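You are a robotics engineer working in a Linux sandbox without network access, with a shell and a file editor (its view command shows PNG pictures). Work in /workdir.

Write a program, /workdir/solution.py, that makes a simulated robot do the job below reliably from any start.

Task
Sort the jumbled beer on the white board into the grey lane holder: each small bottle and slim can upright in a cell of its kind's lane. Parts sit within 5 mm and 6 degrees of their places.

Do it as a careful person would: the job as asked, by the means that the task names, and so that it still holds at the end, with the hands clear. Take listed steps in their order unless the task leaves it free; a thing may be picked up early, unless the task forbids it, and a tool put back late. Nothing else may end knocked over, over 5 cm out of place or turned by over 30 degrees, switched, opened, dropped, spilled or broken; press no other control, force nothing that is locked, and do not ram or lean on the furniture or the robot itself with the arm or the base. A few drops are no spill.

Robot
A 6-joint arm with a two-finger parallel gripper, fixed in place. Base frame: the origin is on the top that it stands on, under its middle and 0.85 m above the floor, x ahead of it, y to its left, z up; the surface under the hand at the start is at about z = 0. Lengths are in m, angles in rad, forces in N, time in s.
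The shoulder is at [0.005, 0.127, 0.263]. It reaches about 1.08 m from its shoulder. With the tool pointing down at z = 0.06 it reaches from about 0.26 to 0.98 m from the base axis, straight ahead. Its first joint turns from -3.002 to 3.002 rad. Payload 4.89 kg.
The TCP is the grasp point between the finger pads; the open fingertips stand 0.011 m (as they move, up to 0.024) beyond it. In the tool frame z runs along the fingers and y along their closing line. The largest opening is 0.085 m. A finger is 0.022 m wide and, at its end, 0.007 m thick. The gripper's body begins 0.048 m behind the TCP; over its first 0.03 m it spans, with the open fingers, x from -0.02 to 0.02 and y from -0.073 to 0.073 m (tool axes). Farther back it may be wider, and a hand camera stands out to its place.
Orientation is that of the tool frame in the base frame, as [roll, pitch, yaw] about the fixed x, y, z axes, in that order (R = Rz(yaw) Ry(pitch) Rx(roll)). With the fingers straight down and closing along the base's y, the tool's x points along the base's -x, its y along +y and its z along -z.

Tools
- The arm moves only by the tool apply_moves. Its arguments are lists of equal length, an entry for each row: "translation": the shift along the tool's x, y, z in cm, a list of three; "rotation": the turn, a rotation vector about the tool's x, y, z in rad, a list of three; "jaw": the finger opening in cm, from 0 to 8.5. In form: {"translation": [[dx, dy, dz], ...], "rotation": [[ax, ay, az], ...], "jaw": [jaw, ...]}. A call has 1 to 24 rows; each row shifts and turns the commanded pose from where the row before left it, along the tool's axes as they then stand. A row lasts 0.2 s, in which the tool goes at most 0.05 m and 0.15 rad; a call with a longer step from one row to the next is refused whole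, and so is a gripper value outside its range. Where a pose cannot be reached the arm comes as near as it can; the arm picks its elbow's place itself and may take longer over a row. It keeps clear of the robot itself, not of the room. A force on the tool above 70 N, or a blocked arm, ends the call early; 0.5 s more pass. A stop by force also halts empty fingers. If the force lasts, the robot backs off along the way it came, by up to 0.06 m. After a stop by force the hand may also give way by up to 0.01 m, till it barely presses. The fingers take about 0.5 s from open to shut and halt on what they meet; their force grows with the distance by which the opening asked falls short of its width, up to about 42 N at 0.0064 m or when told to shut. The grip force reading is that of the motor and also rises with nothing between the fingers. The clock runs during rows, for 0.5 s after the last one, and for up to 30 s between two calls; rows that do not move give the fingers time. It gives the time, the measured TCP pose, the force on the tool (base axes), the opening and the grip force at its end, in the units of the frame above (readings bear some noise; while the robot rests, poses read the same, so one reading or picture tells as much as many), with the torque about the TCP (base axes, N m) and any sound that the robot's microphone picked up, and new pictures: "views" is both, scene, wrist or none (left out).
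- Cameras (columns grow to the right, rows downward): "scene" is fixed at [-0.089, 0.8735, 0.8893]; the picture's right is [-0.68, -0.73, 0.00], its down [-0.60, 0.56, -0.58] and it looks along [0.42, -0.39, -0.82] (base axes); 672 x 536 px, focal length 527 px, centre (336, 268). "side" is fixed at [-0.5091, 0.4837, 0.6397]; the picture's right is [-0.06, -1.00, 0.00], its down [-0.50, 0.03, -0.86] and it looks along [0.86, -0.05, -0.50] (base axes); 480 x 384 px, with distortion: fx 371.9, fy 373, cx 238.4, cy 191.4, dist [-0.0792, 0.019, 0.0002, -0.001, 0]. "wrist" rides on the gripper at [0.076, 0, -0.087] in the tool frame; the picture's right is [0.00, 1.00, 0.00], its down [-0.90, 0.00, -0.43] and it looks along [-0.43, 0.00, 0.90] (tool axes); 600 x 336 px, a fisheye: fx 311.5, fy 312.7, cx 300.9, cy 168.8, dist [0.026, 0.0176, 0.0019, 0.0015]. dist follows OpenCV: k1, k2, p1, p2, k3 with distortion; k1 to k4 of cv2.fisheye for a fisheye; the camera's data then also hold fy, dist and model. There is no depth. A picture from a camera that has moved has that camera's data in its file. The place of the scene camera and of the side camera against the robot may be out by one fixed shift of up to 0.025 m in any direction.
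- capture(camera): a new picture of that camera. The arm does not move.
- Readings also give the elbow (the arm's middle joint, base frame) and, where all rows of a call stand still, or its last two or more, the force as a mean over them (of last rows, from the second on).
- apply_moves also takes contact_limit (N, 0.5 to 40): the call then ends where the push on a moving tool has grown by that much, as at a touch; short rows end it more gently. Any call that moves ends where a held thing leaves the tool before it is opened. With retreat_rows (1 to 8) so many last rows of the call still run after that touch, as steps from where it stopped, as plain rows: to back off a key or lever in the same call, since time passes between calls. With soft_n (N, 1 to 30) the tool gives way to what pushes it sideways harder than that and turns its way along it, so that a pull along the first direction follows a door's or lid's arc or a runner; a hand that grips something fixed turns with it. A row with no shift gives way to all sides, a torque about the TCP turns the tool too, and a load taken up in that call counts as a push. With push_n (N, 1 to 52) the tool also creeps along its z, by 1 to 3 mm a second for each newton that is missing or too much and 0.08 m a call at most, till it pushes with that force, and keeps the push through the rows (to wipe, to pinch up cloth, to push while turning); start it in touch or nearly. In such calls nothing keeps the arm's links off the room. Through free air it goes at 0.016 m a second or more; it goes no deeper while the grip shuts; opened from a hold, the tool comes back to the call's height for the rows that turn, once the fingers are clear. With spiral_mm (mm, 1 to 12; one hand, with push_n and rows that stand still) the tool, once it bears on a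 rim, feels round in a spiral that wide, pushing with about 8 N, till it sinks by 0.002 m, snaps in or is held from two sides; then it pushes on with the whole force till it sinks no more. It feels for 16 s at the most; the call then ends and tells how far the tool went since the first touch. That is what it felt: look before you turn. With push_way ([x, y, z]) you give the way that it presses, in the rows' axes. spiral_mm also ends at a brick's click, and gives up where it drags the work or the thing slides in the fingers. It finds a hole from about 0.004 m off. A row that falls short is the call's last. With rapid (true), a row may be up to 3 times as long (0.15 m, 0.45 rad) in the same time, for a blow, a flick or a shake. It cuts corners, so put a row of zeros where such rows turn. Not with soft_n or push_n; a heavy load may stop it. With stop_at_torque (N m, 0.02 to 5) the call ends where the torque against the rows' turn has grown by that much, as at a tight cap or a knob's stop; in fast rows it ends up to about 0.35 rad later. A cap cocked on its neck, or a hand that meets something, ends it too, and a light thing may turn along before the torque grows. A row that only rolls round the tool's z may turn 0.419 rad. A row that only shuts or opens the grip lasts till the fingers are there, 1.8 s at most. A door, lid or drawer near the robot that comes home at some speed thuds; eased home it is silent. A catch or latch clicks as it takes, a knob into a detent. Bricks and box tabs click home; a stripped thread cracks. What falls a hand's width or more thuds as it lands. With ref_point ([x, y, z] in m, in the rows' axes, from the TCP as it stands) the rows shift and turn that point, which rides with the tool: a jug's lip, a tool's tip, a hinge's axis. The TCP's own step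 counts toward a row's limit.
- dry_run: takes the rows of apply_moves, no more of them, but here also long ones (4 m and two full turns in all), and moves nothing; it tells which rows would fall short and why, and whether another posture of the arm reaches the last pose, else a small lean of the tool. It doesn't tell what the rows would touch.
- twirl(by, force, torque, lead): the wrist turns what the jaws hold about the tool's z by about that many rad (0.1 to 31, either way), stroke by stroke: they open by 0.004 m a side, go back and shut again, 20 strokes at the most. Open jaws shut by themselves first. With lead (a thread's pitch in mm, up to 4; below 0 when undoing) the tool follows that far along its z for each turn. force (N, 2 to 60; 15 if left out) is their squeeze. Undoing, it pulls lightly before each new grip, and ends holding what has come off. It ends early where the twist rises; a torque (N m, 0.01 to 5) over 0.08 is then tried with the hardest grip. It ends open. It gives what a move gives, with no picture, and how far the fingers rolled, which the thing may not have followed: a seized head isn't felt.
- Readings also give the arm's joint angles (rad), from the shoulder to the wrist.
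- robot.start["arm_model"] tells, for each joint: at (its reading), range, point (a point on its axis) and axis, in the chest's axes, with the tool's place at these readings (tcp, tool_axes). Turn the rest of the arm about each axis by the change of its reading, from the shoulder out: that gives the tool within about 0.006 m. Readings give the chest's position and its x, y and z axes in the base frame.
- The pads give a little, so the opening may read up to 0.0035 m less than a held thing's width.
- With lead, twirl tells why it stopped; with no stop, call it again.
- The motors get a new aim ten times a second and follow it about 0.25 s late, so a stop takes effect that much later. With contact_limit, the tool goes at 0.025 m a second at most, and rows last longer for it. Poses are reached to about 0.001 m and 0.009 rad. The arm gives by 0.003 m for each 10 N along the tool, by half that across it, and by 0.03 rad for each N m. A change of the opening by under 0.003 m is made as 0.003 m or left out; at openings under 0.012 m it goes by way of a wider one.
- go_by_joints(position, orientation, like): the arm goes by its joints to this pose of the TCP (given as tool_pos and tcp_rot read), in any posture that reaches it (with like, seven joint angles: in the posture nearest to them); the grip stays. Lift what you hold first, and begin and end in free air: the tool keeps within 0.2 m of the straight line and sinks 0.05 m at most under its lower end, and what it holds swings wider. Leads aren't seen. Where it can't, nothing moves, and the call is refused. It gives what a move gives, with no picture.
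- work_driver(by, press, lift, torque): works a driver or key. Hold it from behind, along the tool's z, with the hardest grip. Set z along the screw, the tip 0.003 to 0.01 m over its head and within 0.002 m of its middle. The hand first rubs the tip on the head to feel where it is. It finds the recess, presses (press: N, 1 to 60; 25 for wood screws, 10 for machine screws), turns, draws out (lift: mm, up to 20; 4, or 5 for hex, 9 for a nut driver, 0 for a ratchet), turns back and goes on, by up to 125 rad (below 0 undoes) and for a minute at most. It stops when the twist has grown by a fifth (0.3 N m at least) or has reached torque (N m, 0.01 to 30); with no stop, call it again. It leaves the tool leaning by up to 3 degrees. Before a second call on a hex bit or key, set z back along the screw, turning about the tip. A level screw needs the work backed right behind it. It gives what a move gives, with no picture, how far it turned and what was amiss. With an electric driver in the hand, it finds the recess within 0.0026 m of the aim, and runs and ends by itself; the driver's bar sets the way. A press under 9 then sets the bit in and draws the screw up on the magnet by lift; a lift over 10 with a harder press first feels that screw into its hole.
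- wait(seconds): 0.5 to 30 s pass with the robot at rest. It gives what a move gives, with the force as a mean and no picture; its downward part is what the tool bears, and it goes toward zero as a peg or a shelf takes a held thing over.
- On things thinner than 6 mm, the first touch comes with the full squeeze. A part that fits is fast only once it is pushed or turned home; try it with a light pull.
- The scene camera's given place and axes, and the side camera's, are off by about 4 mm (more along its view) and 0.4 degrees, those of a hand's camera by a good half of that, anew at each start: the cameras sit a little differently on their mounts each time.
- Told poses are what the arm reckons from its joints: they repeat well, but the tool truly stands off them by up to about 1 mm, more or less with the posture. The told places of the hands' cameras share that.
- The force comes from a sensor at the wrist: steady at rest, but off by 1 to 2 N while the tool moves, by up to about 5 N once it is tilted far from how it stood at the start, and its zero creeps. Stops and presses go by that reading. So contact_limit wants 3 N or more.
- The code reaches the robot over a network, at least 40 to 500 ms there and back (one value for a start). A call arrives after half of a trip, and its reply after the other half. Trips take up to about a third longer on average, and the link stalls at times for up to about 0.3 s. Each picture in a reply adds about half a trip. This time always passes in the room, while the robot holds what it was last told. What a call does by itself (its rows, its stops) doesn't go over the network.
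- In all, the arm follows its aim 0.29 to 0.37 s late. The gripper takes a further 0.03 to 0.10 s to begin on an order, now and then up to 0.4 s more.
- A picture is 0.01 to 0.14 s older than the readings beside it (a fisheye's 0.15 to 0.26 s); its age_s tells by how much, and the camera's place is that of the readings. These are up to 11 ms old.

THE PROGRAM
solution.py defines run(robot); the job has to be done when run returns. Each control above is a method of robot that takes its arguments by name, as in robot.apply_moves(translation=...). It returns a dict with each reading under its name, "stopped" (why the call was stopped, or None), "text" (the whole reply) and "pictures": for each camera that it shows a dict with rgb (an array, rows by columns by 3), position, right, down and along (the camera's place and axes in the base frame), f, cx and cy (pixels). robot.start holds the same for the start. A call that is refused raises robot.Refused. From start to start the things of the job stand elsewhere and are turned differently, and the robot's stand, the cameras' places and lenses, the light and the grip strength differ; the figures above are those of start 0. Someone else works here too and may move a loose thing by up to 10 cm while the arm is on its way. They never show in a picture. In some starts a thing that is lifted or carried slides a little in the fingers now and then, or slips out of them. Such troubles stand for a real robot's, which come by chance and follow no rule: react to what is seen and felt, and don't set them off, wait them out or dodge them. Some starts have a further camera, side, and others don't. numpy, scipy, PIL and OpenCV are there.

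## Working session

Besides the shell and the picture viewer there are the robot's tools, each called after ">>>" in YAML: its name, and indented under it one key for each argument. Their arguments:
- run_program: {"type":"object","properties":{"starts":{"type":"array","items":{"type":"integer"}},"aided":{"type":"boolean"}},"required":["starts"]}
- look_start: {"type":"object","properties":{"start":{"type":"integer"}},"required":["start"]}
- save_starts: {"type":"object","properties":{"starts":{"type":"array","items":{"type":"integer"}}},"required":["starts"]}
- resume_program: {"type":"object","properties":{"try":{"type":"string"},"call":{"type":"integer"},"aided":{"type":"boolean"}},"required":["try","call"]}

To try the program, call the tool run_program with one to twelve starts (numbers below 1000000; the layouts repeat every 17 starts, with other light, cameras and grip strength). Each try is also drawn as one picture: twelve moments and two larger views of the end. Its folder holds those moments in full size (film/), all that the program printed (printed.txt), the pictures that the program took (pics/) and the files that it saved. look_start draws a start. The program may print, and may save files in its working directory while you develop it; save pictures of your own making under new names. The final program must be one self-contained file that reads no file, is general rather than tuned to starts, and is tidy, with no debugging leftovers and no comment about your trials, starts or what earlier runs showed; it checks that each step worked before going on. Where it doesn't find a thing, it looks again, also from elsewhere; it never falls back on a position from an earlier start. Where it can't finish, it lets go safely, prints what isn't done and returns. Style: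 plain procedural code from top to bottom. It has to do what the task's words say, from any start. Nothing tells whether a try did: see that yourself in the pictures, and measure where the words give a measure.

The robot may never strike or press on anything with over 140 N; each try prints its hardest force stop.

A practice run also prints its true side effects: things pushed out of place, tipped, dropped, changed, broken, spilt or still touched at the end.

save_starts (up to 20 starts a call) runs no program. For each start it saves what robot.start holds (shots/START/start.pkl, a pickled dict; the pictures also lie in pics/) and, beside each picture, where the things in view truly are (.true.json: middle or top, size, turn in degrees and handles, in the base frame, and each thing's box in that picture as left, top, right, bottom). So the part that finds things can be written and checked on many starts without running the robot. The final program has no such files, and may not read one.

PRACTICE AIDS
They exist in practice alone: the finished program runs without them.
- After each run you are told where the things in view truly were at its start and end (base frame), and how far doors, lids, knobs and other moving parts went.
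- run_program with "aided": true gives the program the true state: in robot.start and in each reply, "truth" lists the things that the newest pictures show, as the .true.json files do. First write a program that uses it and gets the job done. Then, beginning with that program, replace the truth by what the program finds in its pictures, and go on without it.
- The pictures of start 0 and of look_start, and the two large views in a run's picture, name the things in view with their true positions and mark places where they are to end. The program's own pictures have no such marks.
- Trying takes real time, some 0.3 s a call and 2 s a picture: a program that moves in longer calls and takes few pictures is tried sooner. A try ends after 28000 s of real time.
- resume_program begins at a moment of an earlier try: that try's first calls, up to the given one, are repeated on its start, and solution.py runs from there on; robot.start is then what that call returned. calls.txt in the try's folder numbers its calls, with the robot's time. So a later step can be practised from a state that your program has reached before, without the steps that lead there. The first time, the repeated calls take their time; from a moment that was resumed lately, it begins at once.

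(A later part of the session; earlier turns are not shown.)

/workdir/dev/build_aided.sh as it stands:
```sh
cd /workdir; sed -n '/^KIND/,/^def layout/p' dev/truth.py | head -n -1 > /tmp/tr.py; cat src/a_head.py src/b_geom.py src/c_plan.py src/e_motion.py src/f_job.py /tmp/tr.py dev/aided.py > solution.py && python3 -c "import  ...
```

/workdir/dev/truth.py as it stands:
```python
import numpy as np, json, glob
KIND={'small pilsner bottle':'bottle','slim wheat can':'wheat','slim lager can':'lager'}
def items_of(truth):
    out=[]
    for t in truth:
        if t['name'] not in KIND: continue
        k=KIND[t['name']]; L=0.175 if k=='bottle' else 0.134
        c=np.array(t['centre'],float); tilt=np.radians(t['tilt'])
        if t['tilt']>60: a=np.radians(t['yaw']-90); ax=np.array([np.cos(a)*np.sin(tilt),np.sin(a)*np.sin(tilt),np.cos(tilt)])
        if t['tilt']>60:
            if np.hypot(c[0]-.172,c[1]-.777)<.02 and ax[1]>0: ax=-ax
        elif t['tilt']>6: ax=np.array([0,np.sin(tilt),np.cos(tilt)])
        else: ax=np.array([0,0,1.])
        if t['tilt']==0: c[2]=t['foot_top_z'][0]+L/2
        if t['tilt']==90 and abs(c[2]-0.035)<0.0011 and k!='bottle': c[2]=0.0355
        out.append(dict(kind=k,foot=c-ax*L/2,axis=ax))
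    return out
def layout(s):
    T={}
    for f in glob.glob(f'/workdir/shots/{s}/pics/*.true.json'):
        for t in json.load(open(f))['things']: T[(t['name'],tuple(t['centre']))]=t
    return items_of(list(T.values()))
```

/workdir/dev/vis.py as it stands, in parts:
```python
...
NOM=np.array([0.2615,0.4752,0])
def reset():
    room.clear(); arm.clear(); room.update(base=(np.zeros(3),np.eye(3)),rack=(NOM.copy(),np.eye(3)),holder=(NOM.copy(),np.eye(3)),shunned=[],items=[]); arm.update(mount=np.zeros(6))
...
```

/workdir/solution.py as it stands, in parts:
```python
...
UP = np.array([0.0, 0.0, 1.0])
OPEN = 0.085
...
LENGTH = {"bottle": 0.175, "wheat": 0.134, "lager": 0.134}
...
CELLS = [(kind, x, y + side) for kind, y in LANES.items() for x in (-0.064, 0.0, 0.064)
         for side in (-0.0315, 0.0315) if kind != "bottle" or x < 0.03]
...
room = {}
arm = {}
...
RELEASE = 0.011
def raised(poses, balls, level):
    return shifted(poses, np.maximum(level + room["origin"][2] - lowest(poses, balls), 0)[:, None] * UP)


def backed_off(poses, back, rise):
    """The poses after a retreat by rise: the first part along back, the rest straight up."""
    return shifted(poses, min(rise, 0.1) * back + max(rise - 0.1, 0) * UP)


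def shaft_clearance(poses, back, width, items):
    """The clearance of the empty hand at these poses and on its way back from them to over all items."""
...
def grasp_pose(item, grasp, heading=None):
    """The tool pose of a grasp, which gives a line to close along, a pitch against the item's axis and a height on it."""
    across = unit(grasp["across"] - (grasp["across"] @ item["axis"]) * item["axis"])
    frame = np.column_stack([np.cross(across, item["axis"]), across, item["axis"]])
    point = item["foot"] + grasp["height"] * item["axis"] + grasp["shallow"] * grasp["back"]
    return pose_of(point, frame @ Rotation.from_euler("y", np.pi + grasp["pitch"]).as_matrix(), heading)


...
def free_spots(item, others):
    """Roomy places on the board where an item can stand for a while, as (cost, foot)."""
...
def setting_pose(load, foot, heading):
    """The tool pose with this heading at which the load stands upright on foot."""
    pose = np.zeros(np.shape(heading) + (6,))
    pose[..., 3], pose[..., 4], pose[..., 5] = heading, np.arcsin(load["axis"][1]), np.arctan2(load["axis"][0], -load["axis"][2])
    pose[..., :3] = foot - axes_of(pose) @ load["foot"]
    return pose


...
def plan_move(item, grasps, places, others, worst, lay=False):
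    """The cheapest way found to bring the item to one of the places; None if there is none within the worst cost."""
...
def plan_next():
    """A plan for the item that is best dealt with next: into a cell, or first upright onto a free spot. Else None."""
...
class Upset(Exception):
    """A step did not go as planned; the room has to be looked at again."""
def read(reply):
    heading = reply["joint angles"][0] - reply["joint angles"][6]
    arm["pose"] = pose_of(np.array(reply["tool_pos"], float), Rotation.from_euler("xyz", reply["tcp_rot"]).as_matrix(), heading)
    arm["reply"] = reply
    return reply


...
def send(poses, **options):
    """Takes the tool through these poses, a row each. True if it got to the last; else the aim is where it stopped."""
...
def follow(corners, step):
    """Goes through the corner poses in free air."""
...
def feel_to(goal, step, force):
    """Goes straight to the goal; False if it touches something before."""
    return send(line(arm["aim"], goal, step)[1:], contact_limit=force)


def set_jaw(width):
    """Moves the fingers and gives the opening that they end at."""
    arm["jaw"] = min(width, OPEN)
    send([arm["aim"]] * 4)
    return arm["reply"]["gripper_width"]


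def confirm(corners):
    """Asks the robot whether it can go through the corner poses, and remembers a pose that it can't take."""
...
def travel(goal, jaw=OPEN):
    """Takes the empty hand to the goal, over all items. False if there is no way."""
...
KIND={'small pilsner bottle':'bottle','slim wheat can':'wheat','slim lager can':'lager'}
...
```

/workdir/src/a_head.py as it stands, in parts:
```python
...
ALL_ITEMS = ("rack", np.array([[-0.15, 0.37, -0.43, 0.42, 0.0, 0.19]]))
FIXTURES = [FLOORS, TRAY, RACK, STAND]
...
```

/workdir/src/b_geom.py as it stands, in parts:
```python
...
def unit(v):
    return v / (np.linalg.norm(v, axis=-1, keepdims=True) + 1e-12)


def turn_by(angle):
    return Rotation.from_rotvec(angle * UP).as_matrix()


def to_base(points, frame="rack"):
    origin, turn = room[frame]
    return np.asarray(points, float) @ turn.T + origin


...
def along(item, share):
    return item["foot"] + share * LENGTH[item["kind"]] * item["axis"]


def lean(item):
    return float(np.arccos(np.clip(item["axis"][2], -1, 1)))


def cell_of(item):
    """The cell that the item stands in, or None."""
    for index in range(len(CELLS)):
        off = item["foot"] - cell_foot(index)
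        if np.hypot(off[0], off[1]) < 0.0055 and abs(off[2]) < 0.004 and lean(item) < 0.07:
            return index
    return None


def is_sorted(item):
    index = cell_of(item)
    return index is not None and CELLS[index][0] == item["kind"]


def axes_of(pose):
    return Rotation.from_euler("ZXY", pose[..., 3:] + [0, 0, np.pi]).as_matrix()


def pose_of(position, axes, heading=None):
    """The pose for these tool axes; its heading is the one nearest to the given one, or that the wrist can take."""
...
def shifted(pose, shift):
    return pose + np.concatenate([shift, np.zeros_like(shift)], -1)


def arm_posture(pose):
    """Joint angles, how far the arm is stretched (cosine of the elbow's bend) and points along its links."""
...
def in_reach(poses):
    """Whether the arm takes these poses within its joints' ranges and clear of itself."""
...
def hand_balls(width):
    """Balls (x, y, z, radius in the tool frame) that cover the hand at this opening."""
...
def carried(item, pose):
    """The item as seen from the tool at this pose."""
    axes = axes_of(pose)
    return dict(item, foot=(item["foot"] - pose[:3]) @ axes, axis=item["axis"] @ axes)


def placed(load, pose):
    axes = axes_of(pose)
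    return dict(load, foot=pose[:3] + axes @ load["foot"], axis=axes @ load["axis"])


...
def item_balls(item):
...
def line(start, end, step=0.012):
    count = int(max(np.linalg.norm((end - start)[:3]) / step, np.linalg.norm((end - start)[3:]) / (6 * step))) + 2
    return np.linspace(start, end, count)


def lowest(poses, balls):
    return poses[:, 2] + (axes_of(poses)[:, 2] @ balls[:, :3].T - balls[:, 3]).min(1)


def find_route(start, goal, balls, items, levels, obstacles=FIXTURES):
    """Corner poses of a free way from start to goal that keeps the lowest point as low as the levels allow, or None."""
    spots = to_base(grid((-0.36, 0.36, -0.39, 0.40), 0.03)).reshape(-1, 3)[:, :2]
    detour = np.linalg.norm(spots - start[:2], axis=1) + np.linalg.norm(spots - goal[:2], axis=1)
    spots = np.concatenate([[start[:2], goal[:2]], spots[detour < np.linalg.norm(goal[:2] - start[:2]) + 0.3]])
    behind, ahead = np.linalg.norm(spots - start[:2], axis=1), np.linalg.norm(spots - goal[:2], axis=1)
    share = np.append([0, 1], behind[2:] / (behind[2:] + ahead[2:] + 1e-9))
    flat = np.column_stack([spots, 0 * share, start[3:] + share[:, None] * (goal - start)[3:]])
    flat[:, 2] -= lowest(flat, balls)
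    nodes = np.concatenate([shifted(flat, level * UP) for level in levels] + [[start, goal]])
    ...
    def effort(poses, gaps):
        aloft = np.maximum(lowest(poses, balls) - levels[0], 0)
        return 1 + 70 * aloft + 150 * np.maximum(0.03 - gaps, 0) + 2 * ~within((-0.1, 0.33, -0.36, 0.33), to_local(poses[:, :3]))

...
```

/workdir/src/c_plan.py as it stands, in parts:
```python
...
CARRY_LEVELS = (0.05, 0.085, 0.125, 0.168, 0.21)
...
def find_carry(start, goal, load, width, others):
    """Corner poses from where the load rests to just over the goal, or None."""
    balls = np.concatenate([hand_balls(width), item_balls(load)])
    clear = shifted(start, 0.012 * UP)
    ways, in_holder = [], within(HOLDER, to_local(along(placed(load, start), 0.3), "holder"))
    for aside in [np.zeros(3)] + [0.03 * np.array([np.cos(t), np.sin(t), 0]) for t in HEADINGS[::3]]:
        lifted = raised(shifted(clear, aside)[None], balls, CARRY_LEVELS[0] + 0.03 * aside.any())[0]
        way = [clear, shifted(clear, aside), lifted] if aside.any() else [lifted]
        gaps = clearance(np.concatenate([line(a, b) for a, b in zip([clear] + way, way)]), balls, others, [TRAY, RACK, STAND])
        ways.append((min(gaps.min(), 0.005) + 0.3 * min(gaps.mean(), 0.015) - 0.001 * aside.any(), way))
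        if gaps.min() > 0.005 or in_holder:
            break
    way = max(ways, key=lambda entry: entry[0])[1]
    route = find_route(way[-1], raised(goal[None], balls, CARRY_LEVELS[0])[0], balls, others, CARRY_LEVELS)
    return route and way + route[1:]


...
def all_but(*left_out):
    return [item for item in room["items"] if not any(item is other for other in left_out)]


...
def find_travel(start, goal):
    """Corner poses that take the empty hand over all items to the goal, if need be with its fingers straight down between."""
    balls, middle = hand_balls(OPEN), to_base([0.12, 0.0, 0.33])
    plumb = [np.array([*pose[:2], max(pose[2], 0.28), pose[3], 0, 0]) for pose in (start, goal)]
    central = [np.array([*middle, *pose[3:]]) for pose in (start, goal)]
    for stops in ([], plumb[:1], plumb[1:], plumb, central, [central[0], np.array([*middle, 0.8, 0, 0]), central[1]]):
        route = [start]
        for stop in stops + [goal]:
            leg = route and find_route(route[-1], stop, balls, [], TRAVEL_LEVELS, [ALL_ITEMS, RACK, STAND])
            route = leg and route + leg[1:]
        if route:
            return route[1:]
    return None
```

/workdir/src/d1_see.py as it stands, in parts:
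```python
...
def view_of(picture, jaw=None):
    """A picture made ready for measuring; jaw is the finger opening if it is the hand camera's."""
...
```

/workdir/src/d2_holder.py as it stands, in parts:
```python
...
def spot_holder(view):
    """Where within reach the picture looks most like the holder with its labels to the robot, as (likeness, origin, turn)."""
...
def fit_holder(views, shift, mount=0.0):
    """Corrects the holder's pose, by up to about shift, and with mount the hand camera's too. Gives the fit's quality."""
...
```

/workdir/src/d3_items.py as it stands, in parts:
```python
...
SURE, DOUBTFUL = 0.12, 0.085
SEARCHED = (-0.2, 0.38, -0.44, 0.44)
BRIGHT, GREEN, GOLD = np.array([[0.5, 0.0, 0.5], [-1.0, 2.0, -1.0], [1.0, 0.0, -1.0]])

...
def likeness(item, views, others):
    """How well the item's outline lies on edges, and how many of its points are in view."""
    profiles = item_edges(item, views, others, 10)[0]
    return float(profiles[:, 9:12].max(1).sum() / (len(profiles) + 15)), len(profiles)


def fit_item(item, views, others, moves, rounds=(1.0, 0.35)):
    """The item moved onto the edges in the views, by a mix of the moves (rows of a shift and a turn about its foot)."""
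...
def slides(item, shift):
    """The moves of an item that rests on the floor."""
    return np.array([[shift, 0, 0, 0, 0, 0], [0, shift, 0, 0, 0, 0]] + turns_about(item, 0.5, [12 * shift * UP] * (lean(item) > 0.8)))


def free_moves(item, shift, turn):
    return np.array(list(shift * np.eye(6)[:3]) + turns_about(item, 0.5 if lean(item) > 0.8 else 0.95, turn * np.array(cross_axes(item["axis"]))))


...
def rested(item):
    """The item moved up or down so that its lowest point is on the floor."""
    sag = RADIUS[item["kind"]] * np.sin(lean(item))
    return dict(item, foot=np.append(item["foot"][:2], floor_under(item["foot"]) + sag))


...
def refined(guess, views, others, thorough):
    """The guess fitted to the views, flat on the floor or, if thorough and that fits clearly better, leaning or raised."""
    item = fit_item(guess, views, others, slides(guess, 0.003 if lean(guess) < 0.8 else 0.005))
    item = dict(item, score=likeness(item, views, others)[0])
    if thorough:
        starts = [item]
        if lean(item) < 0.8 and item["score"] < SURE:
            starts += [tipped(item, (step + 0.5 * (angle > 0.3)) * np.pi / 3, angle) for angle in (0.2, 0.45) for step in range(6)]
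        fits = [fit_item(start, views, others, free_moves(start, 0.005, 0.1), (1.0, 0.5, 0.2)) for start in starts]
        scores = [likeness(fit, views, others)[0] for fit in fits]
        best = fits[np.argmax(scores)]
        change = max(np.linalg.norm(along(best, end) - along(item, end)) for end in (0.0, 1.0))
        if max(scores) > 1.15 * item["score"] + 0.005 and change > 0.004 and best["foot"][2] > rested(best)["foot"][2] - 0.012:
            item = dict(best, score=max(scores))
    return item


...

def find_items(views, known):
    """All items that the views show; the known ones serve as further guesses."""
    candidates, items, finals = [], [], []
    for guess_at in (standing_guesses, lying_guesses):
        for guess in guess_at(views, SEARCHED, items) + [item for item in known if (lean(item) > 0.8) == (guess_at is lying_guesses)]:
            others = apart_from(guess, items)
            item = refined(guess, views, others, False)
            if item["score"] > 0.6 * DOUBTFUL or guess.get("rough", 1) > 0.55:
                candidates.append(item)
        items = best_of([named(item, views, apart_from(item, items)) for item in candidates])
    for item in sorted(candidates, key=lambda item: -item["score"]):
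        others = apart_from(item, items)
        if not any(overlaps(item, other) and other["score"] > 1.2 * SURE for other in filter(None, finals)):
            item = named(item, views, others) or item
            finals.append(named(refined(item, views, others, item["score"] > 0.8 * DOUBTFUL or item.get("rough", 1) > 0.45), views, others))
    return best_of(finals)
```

```bash
cd /workdir && git init -q . 2>/dev/null; mv src/f_job.py dev/f_job_old.py
cat > src/f_look.py <<'E'
# ---------------------------------------------------------------- looking

# Where the hand looks from: its place from the middle of the holder, its heading and its pitch.
LOOKOUTS = [(0.07, 0.0, 0.35, 0.0, 0.35), (0.08, -0.256, 0.37, 0.0, 0.35), (0.21, -0.286, 0.37, 0.0, 0.2),
            (0.21, 0.0, 0.33, 0.0, 0.2), (0.21, 0.274, 0.33, 0.0, 0.2), (0.06, 0.284, 0.35, 0.0, 0.35),
            (0.04, 0.0, 0.245, 0.0, 0.2), (0.0, -0.1, 0.27, 1.57, 0.3), (0.0, 0.12, 0.27, 1.57, 0.3), (-0.02, 0.02, 0.25, 3.0, 0.1)]
MORE_LOOKOUTS = [(0.15, 0.3, 0.28, 1.57, 0.3), (0.24, 0.12, 0.28, 0.8, 0.3), (0.22, -0.14, 0.28, -0.8, 0.3), (0.1, -0.3, 0.28, -1.2, 0.3),
                 (-0.1, -0.14, 0.33, 0.0, 0.2), (-0.2, 0.03, 0.33, 0.0, 0.35), (-0.2, 0.25, 0.33, 0.0, 0.35), (-0.04, 0.29, 0.28, 0.8, 0.3)]
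NEARBY, EVERYWHERE = (-0.2, 0.38, -0.44, 0.44), (-0.44, 0.38, -0.44, 0.44)


def look():
    return view_of(arm["robot"].capture(camera="wrist")["pictures"]["wrist"], arm["reply"]["gripper_width"])


def lookout_pose(x, y, z, heading, pitch):
    return pose_of(to_base([x, y, z]), room["rack"][1] @ axes_of(np.array([0, 0, 0, heading, 0, pitch])))


def look_from(lookouts):
    """Views from those of the lookouts that the hand can get to."""
    return [look() for lookout in lookouts if travel(lookout_pose(*lookout))]


def search_holder():
    """Where the holder roughly is, by the first pictures or else by new ones from a hand that turns on the spot; or None."""
    robot, start = arm["robot"], arm["aim"].copy()
    views = [view_of(picture, OPEN if name == "wrist" else None) for name, picture in sorted(robot.start["pictures"].items())]
    for heading, pitch in ((0.0, 0.0), (0.0, 0.4), (1.2, 0.0), (-1.2, 0.0), (2.4, 0.0), (0.0, 0.0)):
        for view in views:
            score, origin, turn = spot_holder(view)
            if score > 0.3:
                return origin, turn
        pose = np.array([*start[:2], max(start[2], 0.38), start[3] + heading, 0.0, pitch])
        follow([shifted(start, (pose[2] - start[2]) * UP), pose] * int(in_reach(pose[None])[0]), 0.03)
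        views = [look(), view_of(robot.capture(camera="scene")["pictures"]["scene"])]
    return None


def holder_shift(views):
    """How far the holder has clearly moved by these views, and how well it fits; its pose is updated."""
    before, fits = room["holder"], []
    for shift in (1e-5, 0.002, 0.008):
        room["holder"] = before
        fits.append((fit_holder(views, shift), room["holder"]))
    quality, pose = max(fits, key=lambda fit: fit[0])
    room["holder"] = pose if quality > 1.25 * fits[0][0] + 0.02 else before
    return np.linalg.norm(room["holder"][0] - before[0]) + 0.15 * np.linalg.norm(room["holder"][1][0] - before[1][0]), quality


def find_holder_again(views):
    """Follows the holder, also if it now stands somewhere else."""
    quality = holder_shift(views)[1]
    if quality < 0.07:
        before = room["holder"]
        room["holder"] = spot_holder(views[0])[1:]
        if fit_holder(views, 0.004) < max(1.5 * quality, 0.08):
            room["holder"] = before


def survey():
    """Looks at the whole board and finds the holder and the items afresh; the first time also the hand camera's mount."""
    known, views = room["items"], look_from(LOOKOUTS)
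    if len(views) < 3:
        raise Upset("the hand can't get over the board")
    if arm["mount"].any():
        find_holder_again(views)
    else:
        if min(fit_holder(views, 0.004, 0.003), fit_holder(views, 0.001, 0.0015)) < 0.06:
            arm["mount"] = np.zeros(6)
            raise Upset("the holder can't be made out")
        room["rack"] = room["holder"]
    room["items"] = find_items(views, known, NEARBY)
    if len(room["items"]) < len(CELLS):
        room["items"] = find_items(views + look_from(MORE_LOOKOUTS), known + room["items"], EVERYWHERE)
    for item in room["items"]:
        same = [old for old in known if np.linalg.norm(along(old, 0.5) - along(item, 0.5)) < 0.015]
        item.update({key: same[0].get(key, 0) if same else 0 for key in ("tries", "stood", "aside", "doubts")})


def doubt(thing, reason):
    """Calls for a new survey, unless surveys have shown this doubt to be idle before."""
    thing["doubts"] = thing.get("doubts", 0) + 1
    if thing["doubts"] <= 2:
        raise Upset(reason)


def check_room(view):
    """Makes sure that the holder and the items in view are where they were."""
    for item in room["items"]:
        others = all_but(item)
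        score, count = likeness(item, [view], others)
        if count > 45 and score < 0.07 and likeness(fit_item(item, [view], others, slides(item, 0.0015)), [view], others)[0] < 0.05:
            doubt(item, f"a {item['kind']} is not where it was")
    before = room["holder"]
    shift, quality = holder_shift([view])
    room["holder"] = before
    if shift > 0.003 and quality > 0.12:
        doubt(room, "the holder has moved")


def measure_item(item, views):
    """Corrects the pose of an item by close views of it."""
    others = all_but(item)
    flat = min(lean(item), abs(lean(item) - np.pi / 2)) < 0.01
    fit = fit_item(item, views, others, slides(item, 0.002) if flat else free_moves(item, 0.002, 0.02))
    score, count = likeness(fit, views, others)
    if count > 45 and score > 0.07:
        item.update(fit)
    elif count > 45:
        doubt(item, f"the {item['kind']} is not where it was")


def measure_load(load):
    """The load as it now sits in the fingers; it may have slid along them or turned about their closing line."""
    view, item = look(), placed(load, arm["pose"])
    closing, axis = axes_of(arm["pose"])[:, 1], item["axis"]
    across, sideways = unit(np.cross(closing, axis)), load["axis"][2] > -0.85
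    moves = np.array([[*0.005 * axis, 0, 0, 0], [*(0.007 if sideways else 0.002) * across, 0, 0, 0], [*0.0005 * closing, 0, 0, 0]]
                     + [[*np.cross(way, item["foot"] - arm["pose"][:3]), *way] for way in (0.03 * closing, 0.004 * across)])
    starts = [0 * axis, -0.007 * axis] + [0.014 * across, -0.014 * across, -0.018 * axis] * int(sideways)
    fits = [fit_item(dict(item, foot=item["foot"] + start), [view], room["items"], moves, (1.0, 0.3)) for start in starts]
    scores = [likeness(fit, [view], room["items"])[0] for fit in fits]
    best = fits[np.argmax(scores)]
    if max(scores) > max(0.1, 1.1 * likeness(item, [view], room["items"])[0]) and difference(best, item) > 0.002:
        return carried(best, arm["pose"])
    return load


E
cat > src/g_job.py <<'E'
# ---------------------------------------------------------------- the job

NUDGES = [(0, 0), (0, 0), (-1, 0), (1, 0), (0, -1), (0, 1), (-1, -1), (1, 1), (-1, 1), (1, -1)]


def way_out(pose, back):
    """The poses on the way back from a grasp or a release to where the empty hand is over all items."""
    corner = backed_off(pose, back, 0.1)
    top = raised(corner[None], hand_balls(OPEN), 0.205)[0]
    return [corner, top] if top[2] > corner[2] else [raised(pose[None], hand_balls(OPEN), 0.205)[0]]


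def withdraw():
    if lowest(arm["aim"][None], hand_balls(OPEN))[0] < 0.2:
        follow([shifted(arm["aim"], 0.004 * arm["back"])] + way_out(arm["aim"], arm["back"]), 0.025)
    arm["back"] = UP


def approach(corners):
    for corner in corners:
        if not feel_to(corner, 0.005, 6):
            raise Upset("the hand touched something")


def holding():
    return arm["held"] > 0 and abs(arm["reply"]["gripper_width"] - arm["held"]) < 0.006


def take(plan):
    """Looks at the item from close by and grasps it. Gives it as the load in the hand, or None if it needs a new plan."""
    item, grasp = plan["item"], plan["grasp"]
    way = way_out(grasp["pose"], grasp["back"])[::-1]
    if not travel(way[0]):
        room["shunned"].append(way[0])
        return None
    if not confirm(way[1:] + [grasp["pose"]] + plan["carry"] + [plan["setting"]["pose"]]):
        return None
    item["tries"] += 1
    planned, views = dict(item), [look()]
    measure_item(item, views)
    check_room(views[0])
    if difference(item, planned) > 0.006:
        return None
    near = backed_off(grasp_pose(item, grasp, grasp["pose"][3]), grasp["back"], 0.045 if lean(item) < 0.8 else 0.065)
    arm.update(back=grasp["back"], jaw=grasp["opening"])
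    approach([pose for pose in way[1:] if pose[2] > near[2] + 0.01] + [near])
    send([near])
    views.append(look())
    measure_item(item, views[1:])
    measure_item(item, views)
    if difference(item, planned) > 0.006:
        withdraw()
        return None
    approach([grasp_pose(item, grasp, grasp["pose"][3])])
    load = carried(item, arm["pose"])
    load["foot"][1] -= along(load, grasp["height"] / LENGTH[item["kind"]])[1]
    arm["held"] = grasp["width"]
    set_jaw(0.0)
    if not holding():
        set_jaw(grasp["opening"])
        raise Upset(f"the fingers did not close on the {item['kind']}")
    return load


def plan_anew(load, places):
    """A plan that brings the load from where it is now to one of the places."""
    pose = arm["aim"].copy()
    grasp = dict(pose=pose, width=arm["held"], pitch=0.0, height=0.0, cost=0.0)
    return plan_move(placed(load, pose), [grasp], places, room["items"], 60)


def carry(load, plan):
    """Lifts the load and takes it to over its place, by a new way if it slides in the fingers. Gives the load and the plan."""
    follow([plan["carry"][0] + (arm["aim"] - plan["grasp"]["pose"]) * [1, 1, 0, 1, 1, 1]], 0.01)
    arm["back"] = UP
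    arm["load"] = measure_load(load)
    if difference(arm["load"], load) > 0.004:
        plan = not plan["lay"] and plan_anew(arm["load"], [(0.0, plan["setting"]["foot"])])
        if not plan:
            raise Upset(f"the {load['kind']} has slid in the fingers")
        follow(plan["carry"][:1], 0.01)
    follow(plan["carry"][1:], 0.025)
    return plan


def set_down(plan):
    """Lowers the load until it rests on its place, if need be a little to one side."""
    foot, heading = plan["setting"]["foot"], plan["setting"]["pose"][3]
    for nudge in NUDGES:
        before, arm["load"] = arm["load"], measure_load(arm["load"])
        if difference(arm["load"], before) > 0.004 and not plan["lay"]:
            goal = setting_pose(arm["load"], foot, heading)
            if shaft_clearance(goal[None], UP, arm["held"] + RELEASE, room["items"])[0] < 0.001:
                raise Upset(f"the {before['kind']} has slid in the fingers")
        goal = plan["setting"]["pose"] if plan["lay"] else setting_pose(arm["load"], foot, heading)
        goal = shifted(goal, 0.0025 * room["holder"][1] @ [*nudge, 0])
        follow([shifted(goal, 0.03 * UP)], 0.008)
        touched = not feel_to(shifted(goal, -0.014 * UP), 0.002, 6)
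        if not holding():
            raise Upset(f"the {before['kind']} has slipped out of the fingers")
        if touched and arm["pose"][2] > goal[2] + 0.003:
            arm["load"] = measure_load(arm["load"])
        if touched and placed(arm["load"], arm["pose"])["foot"][2] < foot[2] + 0.003 + 0.01 * plan["lay"]:
            return
        follow([shifted(arm["aim"], (goal[2] + 0.03 - arm["aim"][2]) * UP)], 0.008)
    raise Upset(f"the {before['kind']} won't go down")


def let_go():
    """Opens the fingers a little, draws the hand out and gives the item as it was left."""
    item = placed(arm["load"], arm["pose"])
    if lean(item) < 0.1:
        item = rested(dict(item, axis=UP))
    room["items"].append(item)
    set_jaw(arm["held"] + RELEASE)
    arm["held"] = 0.0
    withdraw()
    return item


def move_item(plan):
    load = take(plan)
    if load:
        arm["load"] = load
        room["items"] = all_but(plan["item"])
        set_down(carry(load, plan))
        item = let_go()
        item.update(stood=not plan["lay"], aside=plan.get("aside"), doubts=0)
        if abs(arm["aim"][5]) < 0.4:
            view = look()
            measure_item(item, [view])
            check_room(view)


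def put_away():
    """Stands what the hand holds on a free spot or, failing that, lowers it by touch where it is, and lets go."""
    for _ in range(3):
        try:
            arm["load"] = measure_load(arm["load"])
            plan = plan_anew(arm["load"], free_spots(placed(arm["load"], arm["pose"]), room["items"]))
            if not plan:
                break
            set_down(carry(arm["load"], plan))
            let_go()
            return
        except Upset:
            if not holding():
                return
    feel_to(shifted(arm["aim"], -lowest(arm["aim"][None], item_balls(arm["load"]))[0] * UP), 0.003, 6)
    let_go()


def recover():
    """Frees the hand after an upset and takes it out from among the items."""
    if holding():
        put_away()
    arm["held"] = 0.0
    withdraw()


def report():
    """Prints what is done and what is not."""
    done = [cell_of(item) for item in room["items"] if is_sorted(item)]
    print(f"{len(done)} of {len(CELLS)} cells hold an upright item of their lane's kind.")
    for item in room["items"]:
        if not is_sorted(item):
            print(f"Not done: the {item['kind']} at {along(item, 0.5).round(3)} is not in a cell of its lane.")
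    if len(room["items"]) < len(CELLS):
        print(f"Not done: no item was found for {len(CELLS) - len(room['items'])} of the cells.")


def run(robot):
    room.update(base=(np.zeros(3), np.eye(3)), shunned=[], items=[], doubts=0)
    arm.update(robot=robot, jaw=OPEN, back=UP, held=0.0, mount=np.zeros(6))
    read(robot.start)
    arm["aim"] = arm["pose"].copy()

    try:
        room["rack"] = room["holder"] = search_holder()
        for view in look_from(LOOKOUTS[:1]) if room["holder"] else []:
            score, origin, turn = spot_holder(view)
            if score > 0.3:
                room["rack"] = room["holder"] = origin, turn
    except (Upset, robot.Refused) as upset:
        print("While looking for the holder:", upset)
    if not room.get("holder"):
        print("Not done: the holder was not found.")
        return

    moves, upsets, surveyed, checked = 0, 0, False, False
    while moves < 100 and upsets < 20:
        try:
            if not surveyed:
                recover()
                survey()
                surveyed = checked = True
            plan = plan_next()
            if plan:
                moves, checked = moves + 1, False
                move_item(plan)
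            elif checked:
                break
            else:
                surveyed = False
        except (Upset, robot.Refused) as upset:
            print("Looking again:", upset)
            upsets, surveyed = upsets + 1, False

    try:
        recover()
        travel(lookout_pose(*LOOKOUTS[0]))
    except (Upset, robot.Refused) as upset:
        print("The hand could not be parked:", upset)
    report()
E
python3 - <<'E'
import re
p='src/d3_items.py'; s=open(p).read()
s=s.replace("SEARCHED = (-0.2, 0.38, -0.44, 0.44)\n","").replace("def find_items(views, known):\n    \"\"\"All items that the views show;","def find_items(views, known, box):\n    \"\"\"All items that the views show within the box;").replace("guess_at(views, SEARCHED, items)","guess_at(views, box, items)")
s=s.replace("""        change = max(np.linalg.norm(along(best, end) - along(item, end)) for end in (0.0, 1.0))
        if max(scores) > 1.15 * item["score"] + 0.005 and change > 0.004 and""","""        if max(scores) > 1.15 * item["score"] + 0.005 and difference(best, item) > 0.004 and""")
s=s.rstrip('\n')+'\n\n\n'
open(p,'w').write(s)
p='src/b_geom.py'; s=open(p).read()
s=s.replace('''def cell_of(item):''','''def difference(item, other):
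    return max(np.linalg.norm(along(item, end) - along(other, end)) for end in (0.0, 1.0))


def cell_of(item):''')
open(p,'w').write(s)
E
cat > dev/wrap.py <<'E'


import pickle, time
LOG=open('log.txt','w')
def log(*a): print(round(arm['reply']['time_s'],1),'#%d'%arm['robot'].n,*a,file=LOG,flush=True)
np.set_printoptions(precision=4,suppress=True,linewidth=200)
REC=[]; STATES=[]
class Proxy:
    def __init__(s,r): s.r=r; s.Refused=r.Refused; s.start=r.start; s.n=0; s.pics=0
    def __getattr__(s,name):
        def call(**kw):
            r=getattr(s.r,name)(**kw); s.n+=1
            if r.get('truth'): arm['truth']=r['truth']
            if name=='capture':
                s.pics+=1
                import copy
                STATES.append(copy.deepcopy(dict(n=s.n,pic=s.pics,room=room,arm={k:v for k,v in arm.items() if k not in('robot','reply')},jaw=arm['reply']['gripper_width'])))
            REC.append(dict(n=s.n,name=name,kw=kw,jaw=arm.get('jaw'),reply={k:v for k,v in r.items() if k!='pictures'}))
            if r.get('stopped') and 'as much as was asked' not in r['stopped']: log('  STOP',r['stopped'][:150])
            if name=='dry_run' and 'every row' not in r['text']: log('  DRY',r['text'][:300])
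            if r.get('heard'): log('  HEARD',r['heard'])
            return r
        return call
def _true(it):
    T=[t for t in arm.get('truth') or [] if t['name'] in KIND]
    if not T: return ''
    t=min(T,key=lambda t:np.linalg.norm(t['centre']-along(it,.5)))
    return 'err %s tilt %d/%d %s'%(np.round((along(it,.5)-t['centre'])*1e3,1),round(np.degrees(lean(it))),t['tilt'],'' if KIND[t['name']]==it['kind'] else 'WRONGKIND')
def _wrap(name,after=None,before=None):
    f=globals()[name]
    def g(*a,**k):
        b=before(*a,**k) if before else None; t=time.process_time()
        try: r=f(*a,**k)
        except Upset as e:
            if not getattr(e,'told',0): e.told=1; log('UPSET in',name,e,arm['pose'],arm['reply']['gripper_width'])
            raise
        if after: after(r,b,time.process_time()-t,*a)
        return r
    globals()[name]=g
def _survey(r,b,t,*a):
    log('SURVEY',len(room['items']),'sorted',sum(map(is_sorted,room['items'])),'holder',room['holder'][0][:2],round(room['holder'][1][1,0],4),'mount',(arm['mount']*1e3).round(1),'cpu',round(t))
    for it in room['items']:
        if not any(difference(it,o)<.003 for o in b): log('     new',it['kind'],along(it,.5),it['axis'].round(2),'sc %.3f'%it['score'],_true(it))
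    for o in b:
        if not any(difference(it,o)<.003 for it in room['items']): log('     gone',o['kind'],along(o,.5),o['axis'].round(2))
_wrap('survey',_survey,lambda:[dict(i) for i in room['items']])
_wrap('plan_next',lambda p,b,t:p and log('PLAN',p['item']['kind'],along(p['item'],.5),'lean %.2f'%lean(p['item']),'g',p['grasp']['pose'][3:].round(2),'->',p['setting']['foot'][:2],p['setting']['pose'][3:].round(2),'cost %.1f'%p['cost'],'LAY'*p['lay'],'ASIDE'*bool(p.get('aside')),'cpu',round(t)))
_wrap('plan_anew',lambda p,b,t,*a:log('  ANEW',p and (p['setting']['foot'][:2],p['setting']['pose'][3:].round(2),round(p['cost'],1))))
_wrap('measure_item',lambda r,b,t,it,v:log('  item',len(v),'moved %.1f'%(difference(it,b)*1e3),'like %.3f %d'%likeness(it,v,all_but(it)),_true(it)),lambda it,v:dict(it))
_wrap('measure_load',lambda r,b,t,l:log('  load',np.round((r['foot']-l['foot'])*1e3,1) if r is not l else 'same','w',arm['reply']['gripper_width'],_true(placed(r,arm['pose']))))
_wrap('feel_to',lambda r,b,t,g,s,f:(not r or s<.004) and log('  feel',r,'left %.1f'%((arm['pose'][2]-g[2])*1e3-14*(s<.004)),arm['reply']['ft_force'],arm['reply']['torque']))
_wrap('travel',lambda r,b,t,g:r or log('  NO TRAVEL',arm['aim'],g))
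_wrap('spot_holder',lambda r,b,t,v:log('spot %.2f'%r[0],r[1],round(r[2][1,0],3)))
_wrap('take',lambda r,b,t,p:r or log('  take: replan'))
for _n in 'check_room carry set_down let_go put_away recover move_item'.split(): _wrap(_n)
_run=run
def run(robot):
    arm['truth']=robot.start.get('truth')
    try: _run(Proxy(robot))
    finally:
        pickle.dump(REC,open('rec.pkl','wb')); pickle.dump(STATES,open('states.pkl','wb'))
E
cat > dev/build.sh <<'E'
cd /workdir
python3 - "$1" <<'P'
import glob,sys
s='\n\n\n'.join(open(p).read().strip('\n') for p in sorted(glob.glob('src/*.py')))+'\n'
if sys.argv[1]=='dev': s+="KIND={'small pilsner bottle':'bottle','slim wheat can':'wheat','slim lager can':'lager'}\n"+open('dev/wrap.py').read()
open('solution.py','w').write(s)
P
cd /tmp && python3 -c "import sys; sys.path.insert(0,'/workdir'); import solution"; wc -l /workdir/solution.py; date
E
bash dev/build.sh dev
cat > /tmp/t2.py <<'E'
exec(open('/workdir/dev/vis.py').read())
exec(open('/workdir/src/f_look.py').read())
rng=np.random.default_rng(1)
at=None
for name,L in (('main',LOOKOUTS),('more',MORE_LOOKOUTS+LOOKOUTS[:1])):
    for l in L:
        g=lookout_pose(*l); t=time.time()
        r=at is not None and find_travel(at,g)
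        print(name,l,g.round(2),in_reach(g[None])[0],r and len(r),round(time.time()-t,1))
        if r or at is None: at=g
for n in range(17):
    st=pickle.load(open(f'/workdir/shots/{n}/start.pkl','rb'))
    h=st['joint angles'][0]-st['joint angles'][6]
    p=pose_of(np.array(st['tool_pos'],float),Rotation.from_euler('xyz',st['tcp_rot']).as_matrix(),h)
    out=[]
    for k in range(4):
        reset(); room['rack']=room['holder']=(NOM+[*rng.uniform(-.025,.025,2),0],turn_by(rng.uniform(-.05,.05)))
        r=find_travel(p,lookout_pose(*LOOKOUTS[0])); out.append(r and len(r))
    print(n,p.round(2),in_reach(p[None])[0],out,list(st['pictures']))
E
python3 /tmp/t2.py
```

```text
1520 /workdir/solution.py
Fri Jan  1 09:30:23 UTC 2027
main (0.07, 0.0, 0.35, 0.0, 0.35) [0.33 0.48 0.35 0.   0.   0.35] True False 0.0
main (0.08, -0.256, 0.37, 0.0, 0.35) [0.34 0.22 0.37 0.   0.   0.35] True 3 0.1
main (0.21, -0.286, 0.37, 0.0, 0.2) [0.47 0.19 0.37 0.   0.   0.2 ] True 1 0.0
main (0.21, 0.0, 0.33, 0.0, 0.2) [0.47 0.48 0.33 0.   0.   0.2 ] True 3 0.1
main (0.21, 0.274, 0.33, 0.0, 0.2) [0.47 0.75 0.33 0.   0.   0.2 ] False None 0.2
main (0.06, 0.284, 0.35, 0.0, 0.35) [0.32 0.76 0.35 0.   0.   0.35] False None 0.2
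main (0.04, 0.0, 0.245, 0.0, 0.2) [0.3  0.48 0.24 0.   0.   0.2 ] True 2 0.0
main (0.0, -0.1, 0.27, 1.57, 0.3) [0.26 0.38 0.27 1.57 0.   0.3 ] True 2 0.0
main (0.0, 0.12, 0.27, 1.57, 0.3) [0.26 0.6  0.27 1.57 0.   0.3 ] True 3 0.0
main (-0.02, 0.02, 0.25, 3.0, 0.1) [0.24 0.5  0.25 3.   0.   0.1 ] True 2 0.0
more (0.15, 0.3, 0.28, 1.57, 0.3) [0.41 0.78 0.28 1.57 0.   0.3 ] False None 0.2
more (0.24, 0.12, 0.28, 0.8, 0.3) [0.5  0.6  0.28 0.8  0.   0.3 ] True 3 0.0
more (0.22, -0.14, 0.28, -0.8, 0.3) [ 0.48  0.34  0.28 -0.8   0.    0.3 ] True 1 0.0
more (0.1, -0.3, 0.28, -1.2, 0.3) [ 0.36  0.18  0.28 -1.2   0.    0.3 ] True 3 0.0
more (-0.1, -0.14, 0.33, 0.0, 0.2) [0.16 0.34 0.33 0.   0.   0.2 ] False None 0.2
more (-0.2, 0.03, 0.33, 0.0, 0.35) [0.06 0.51 0.33 0.   0.   0.35] True 3 0.0
more (-0.2, 0.25, 0.33, 0.0, 0.35) [0.06 0.73 0.33 0.   0.   0.35] True 3 0.0
more (-0.04, 0.29, 0.28, 0.8, 0.3) [0.22 0.77 0.28 0.8  0.   0.3 ] True 3 0.0
more (0.07, 0.0, 0.35, 0.0, 0.35) [0.33 0.48 0.35 0.   0.   0.35] True 3 0.0
0 [0.35 0.27 0.36 0.   0.   0.  ] True [3, 3, 3, 3] ['scene', 'wrist', 'side']
1 [ 0.52  0.17  0.26 -0.    0.    0.  ] True [3, 3, 3, 3] ['scene', 'wrist', 'side']
2 [0.05 0.59 0.26 0.   0.   0.  ] True [3, 3, 3, 3] ['scene', 'wrist', 'side']
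3 [ 0.19  0.49  0.34 -0.    0.   -0.  ] True [1, 1, 3, 3] ['scene', 'wrist', 'side']
4 [-0.05  0.57  0.26 -0.    0.   -0.  ] True [3, 3, 3, 3] ['scene', 'wrist', 'side']
5 [0.11 0.49 0.35 0.   0.   0.  ] True [3, 3, 3, 3] ['scene', 'wrist', 'side']
6 [ 0.01  0.56  0.31 -0.   -0.   -0.  ] True [3, 3, 3, 3] ['scene', 'wrist', 'side']
7 [ 0.54  0.14  0.35  0.    0.   -0.  ] True [3, 3, 3, 3] ['scene', 'wrist', 'side']
8 [ 0.38  0.22  0.27 -0.   -0.    0.  ] True [3, 3, 3, 3] ['scene', 'wrist', 'side']
9 [0.48 0.24 0.3  0.   0.   0.  ] True [3, 3, 3, 3] ['scene', 'wrist', 'side']
10 [ 0.37  0.3   0.35 -0.    0.    0.  ] True [3, 3, 3, 3] ['scene', 'wrist', 'side']
11 [ 0.31  0.39  0.32  0.   -0.    0.  ] True [1, 1, 1, 1] ['scene', 'wrist', 'side']
12 [ 0.21  0.56  0.32 -0.   -0.   -0.  ] True [3, 3, 3, 3] ['scene', 'wrist', 'side']
13 [ 0.13  0.48  0.34 -0.   -0.    0.  ] True [3, 3, 3, 3] ['scene', 'wrist', 'side']
14 [ 0.32  0.44  0.33  0.   -0.    0.  ] True [1, 1, 1, 1] ['scene', 'wrist', 'side']
15 [ 0.11  0.62  0.28 -0.    0.   -0.  ] True [3, 3, 3, 3] ['scene', 'wrist', 'side']
16 [ 0.53  0.11  0.34 -0.01  0.   -0.  ] True [1, 3, 3, 3] ['scene', 'wrist', 'side']
```

```bash
cd /workdir && python3 - <<'E'
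p='src/b_geom.py'; s=open(p).read()
s=s.replace('''def find_route(start, goal, balls, items, levels, obstacles=FIXTURES):
    """Corner poses of a free way from start to goal that keeps the lowest point as low as the levels allow, or None."""''','''def find_route(start, goal, balls, items, levels, toll, obstacles=FIXTURES):
    """Corner poses of a free way from start to goal with the lowest ball at the levels, or None. Height costs a toll."""''')
s=s.replace("1 + 70 * aloft","1 + toll * aloft")
open(p,'w').write(s)
p='src/c_plan.py'; s=open(p).read()
s=s.replace("balls, others, CARRY_LEVELS)","balls, others, CARRY_LEVELS, 70)").replace("TRAVEL_LEVELS, [ALL_ITEMS","TRAVEL_LEVELS, 0, [ALL_ITEMS")
open(p,'w').write(s)
E
cat > /tmp/t3.py <<'E'
exec(open('/workdir/dev/vis.py').read())
exec(open('/workdir/src/f_look.py').read())
for l in [(0.21,0.274,.33,0,.2),(0.19,0.26,.31,0,.2),(0.19,0.25,.33,0,.15),(0.18,0.25,.32,0,.2),(0.06,0.284,.35,0,.35),(0.06,0.27,.35,0,.35),(0.06,0.27,.34,0,.3),(0.15,.3,.28,1.57,.3),(0.15,.26,.28,1.57,.3),(0.15,.3,.28,1.57,.15),(-.1,-.14,.33,0,.2),(-.08,-.12,.33,0,.35),(-.06,-.16,.33,0,.35)]:
    g=lookout_pose(*l); j,s,_=arm_posture(g); print(l,j.round(2),s.round(3),in_reach(g[None]))
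E
python3 /tmp/t3.py; python3 - <<'E'
import pickle
import glob
print(glob.glob('/workdir/runs/007_start0/*'))
print(open('/workdir/runs/007_start0/calls.txt').read()[:1500])
E
```

```text
(0.21, 0.274, 0.33, 0, 0.2) [0.87 1.18 0.   1.05 1.42 0.86] 1.076 [False]
(0.19, 0.26, 0.31, 0, 0.2) [0.87 1.02 0.36 1.25 1.42 0.86] 0.936 [False]
(0.19, 0.25, 0.33, 0, 0.15) [0.88 0.95 0.44 1.3  1.46 0.87] 0.903 [False]
(0.18, 0.25, 0.32, 0, 0.2) [0.88 0.95 0.47 1.29 1.42 0.87] 0.892 [ True]
(0.06, 0.284, 0.35, 0, 0.35) [0.98 0.93 0.43 1.16 1.28 0.95] 0.909 [False]
(0.06, 0.27, 0.35, 0, 0.35) [0.97 0.87 0.55 1.21 1.28 0.94] 0.854 [ True]
(0.06, 0.27, 0.34, 0, 0.3) [0.99 0.84 0.62 1.29 1.32 0.96] 0.812 [ True]
(0.15, 0.3, 0.28, 1.57, 0.3) [ 1.03  1.24  0.    0.99  1.72 -0.52] 1.193 [False]
(0.15, 0.26, 0.28, 1.57, 0.3) [ 1.01  1.23  0.    0.97  1.73 -0.54] 1.015 [False]
(0.15, 0.3, 0.28, 1.57, 0.15) [ 1.01  1.24  0.    1.11  1.65 -0.56] 1.016 [False]
(-0.1, -0.14, 0.33, 0, 0.2) [ 0.78 -0.34  2.12  1.64  1.43  0.77] -0.522 [False]
(-0.08, -0.12, 0.33, 0, 0.35) [ 0.72 -0.21  2.03  1.55  1.34  0.68] -0.44 [ True]
(-0.06, -0.16, 0.33, 0, 0.35) [ 0.6  -0.27  2.07  1.5   1.38  0.57] -0.475 [ True]
['/workdir/runs/007_start0/film', '/workdir/runs/007_start0/calls.txt', '/workdir/runs/007_start0/solution.py', '/workdir/runs/007_start0/printed.txt', '/workdir/runs/007_start0/truth.pkl', '/workdir/runs/007_start0/pics', '/workdir/runs/007_start0/film.png']
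1 1.1 s apply_moves
2 3.1 s apply_moves
3 4.8 s apply_moves
4 5.3 s capture
5 7.6 s apply_moves
6 8.1 s capture
7 10.3 s apply_moves
8 10.8 s capture
9 13.2 s apply_moves
10 13.6 s capture
11 16.1 s apply_moves
12 16.6 s capture
13 19.1 s apply_moves
14 19.6 s capture
15 21.7 s apply_moves
16 22.2 s capture
17 24.5 s apply_moves
18 24.9 s capture
19 27.3 s apply_moves
20 27.8 s capture
21 31.7 s apply_moves
22 32.2 s capture
23 35.9 s apply_moves
24 36.4 s capture
```

```bash
cd /workdir && python3 - <<'E'
p='src/f_look.py'; s=open(p).read()
s=s.replace("(0.21, 0.274, 0.33, 0.0, 0.2), (0.06, 0.284, 0.35, 0.0, 0.35)","(0.17, 0.25, 0.315, 0.0, 0.2), (0.06, 0.275, 0.335, 0.0, 0.3)")
s=s.replace("(0.15, 0.3, 0.28, 1.57, 0.3)","(0.17, 0.3, 0.28, -1.2, 0.3)").replace("(-0.1, -0.14, 0.33, 0.0, 0.2)","(-0.07, -0.13, 0.33, 0.0, 0.35)")
open(p,'w').write(s)
E
python3 /tmp/t2.py | head -24; bash dev/build.sh dev
```

```text
main (0.07, 0.0, 0.35, 0.0, 0.35) [0.33 0.48 0.35 0.   0.   0.35] True False 0.0
main (0.08, -0.256, 0.37, 0.0, 0.35) [0.34 0.22 0.37 0.   0.   0.35] True 1 0.0
main (0.21, -0.286, 0.37, 0.0, 0.2) [0.47 0.19 0.37 0.   0.   0.2 ] True 1 0.0
main (0.21, 0.0, 0.33, 0.0, 0.2) [0.47 0.48 0.33 0.   0.   0.2 ] True 1 0.0
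main (0.17, 0.25, 0.315, 0.0, 0.2) [0.43 0.73 0.32 0.   0.   0.2 ] True 1 0.0
main (0.06, 0.275, 0.335, 0.0, 0.3) [0.32 0.75 0.34 0.   0.   0.3 ] True 1 0.0
main (0.04, 0.0, 0.245, 0.0, 0.2) [0.3  0.48 0.24 0.   0.   0.2 ] True 1 0.0
main (0.0, -0.1, 0.27, 1.57, 0.3) [0.26 0.38 0.27 1.57 0.   0.3 ] True 1 0.0
main (0.0, 0.12, 0.27, 1.57, 0.3) [0.26 0.6  0.27 1.57 0.   0.3 ] True 1 0.0
main (-0.02, 0.02, 0.25, 3.0, 0.1) [0.24 0.5  0.25 3.   0.   0.1 ] True 1 0.0
more (0.17, 0.3, 0.28, -1.2, 0.3) [ 0.43  0.78  0.28 -1.2   0.    0.3 ] True 1 0.0
more (0.24, 0.12, 0.28, 0.8, 0.3) [0.5  0.6  0.28 0.8  0.   0.3 ] True 3 0.0
more (0.22, -0.14, 0.28, -0.8, 0.3) [ 0.48  0.34  0.28 -0.8   0.    0.3 ] True 1 0.0
more (0.1, -0.3, 0.28, -1.2, 0.3) [ 0.36  0.18  0.28 -1.2   0.    0.3 ] True 1 0.0
more (-0.07, -0.13, 0.33, 0.0, 0.35) [0.19 0.35 0.33 0.   0.   0.35] True 1 0.0
more (-0.2, 0.03, 0.33, 0.0, 0.35) [0.06 0.51 0.33 0.   0.   0.35] True 1 0.0
more (-0.2, 0.25, 0.33, 0.0, 0.35) [0.06 0.73 0.33 0.   0.   0.35] True 1 0.0
more (-0.04, 0.29, 0.28, 0.8, 0.3) [0.22 0.77 0.28 0.8  0.   0.3 ] True 1 0.0
more (0.07, 0.0, 0.35, 0.0, 0.35) [0.33 0.48 0.35 0.   0.   0.35] True 1 0.0
0 [0.35 0.27 0.36 0.   0.   0.  ] True [1, 1, 1, 1] ['scene', 'wrist', 'side']
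1 [ 0.52  0.17  0.26 -0.    0.    0.  ] True [1, 1, 1, 1] ['scene', 'wrist', 'side']
2 [0.05 0.59 0.26 0.   0.   0.  ] True [1, 1, 1, 1] ['scene', 'wrist', 'side']
3 [ 0.19  0.49  0.34 -0.    0.   -0.  ] True [1, 1, 1, 1] ['scene', 'wrist', 'side']
4 [-0.05  0.57  0.26 -0.    0.   -0.  ] True [1, 1, 1, 1] ['scene', 'wrist', 'side']
1520 /workdir/solution.py
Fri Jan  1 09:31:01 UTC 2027
```

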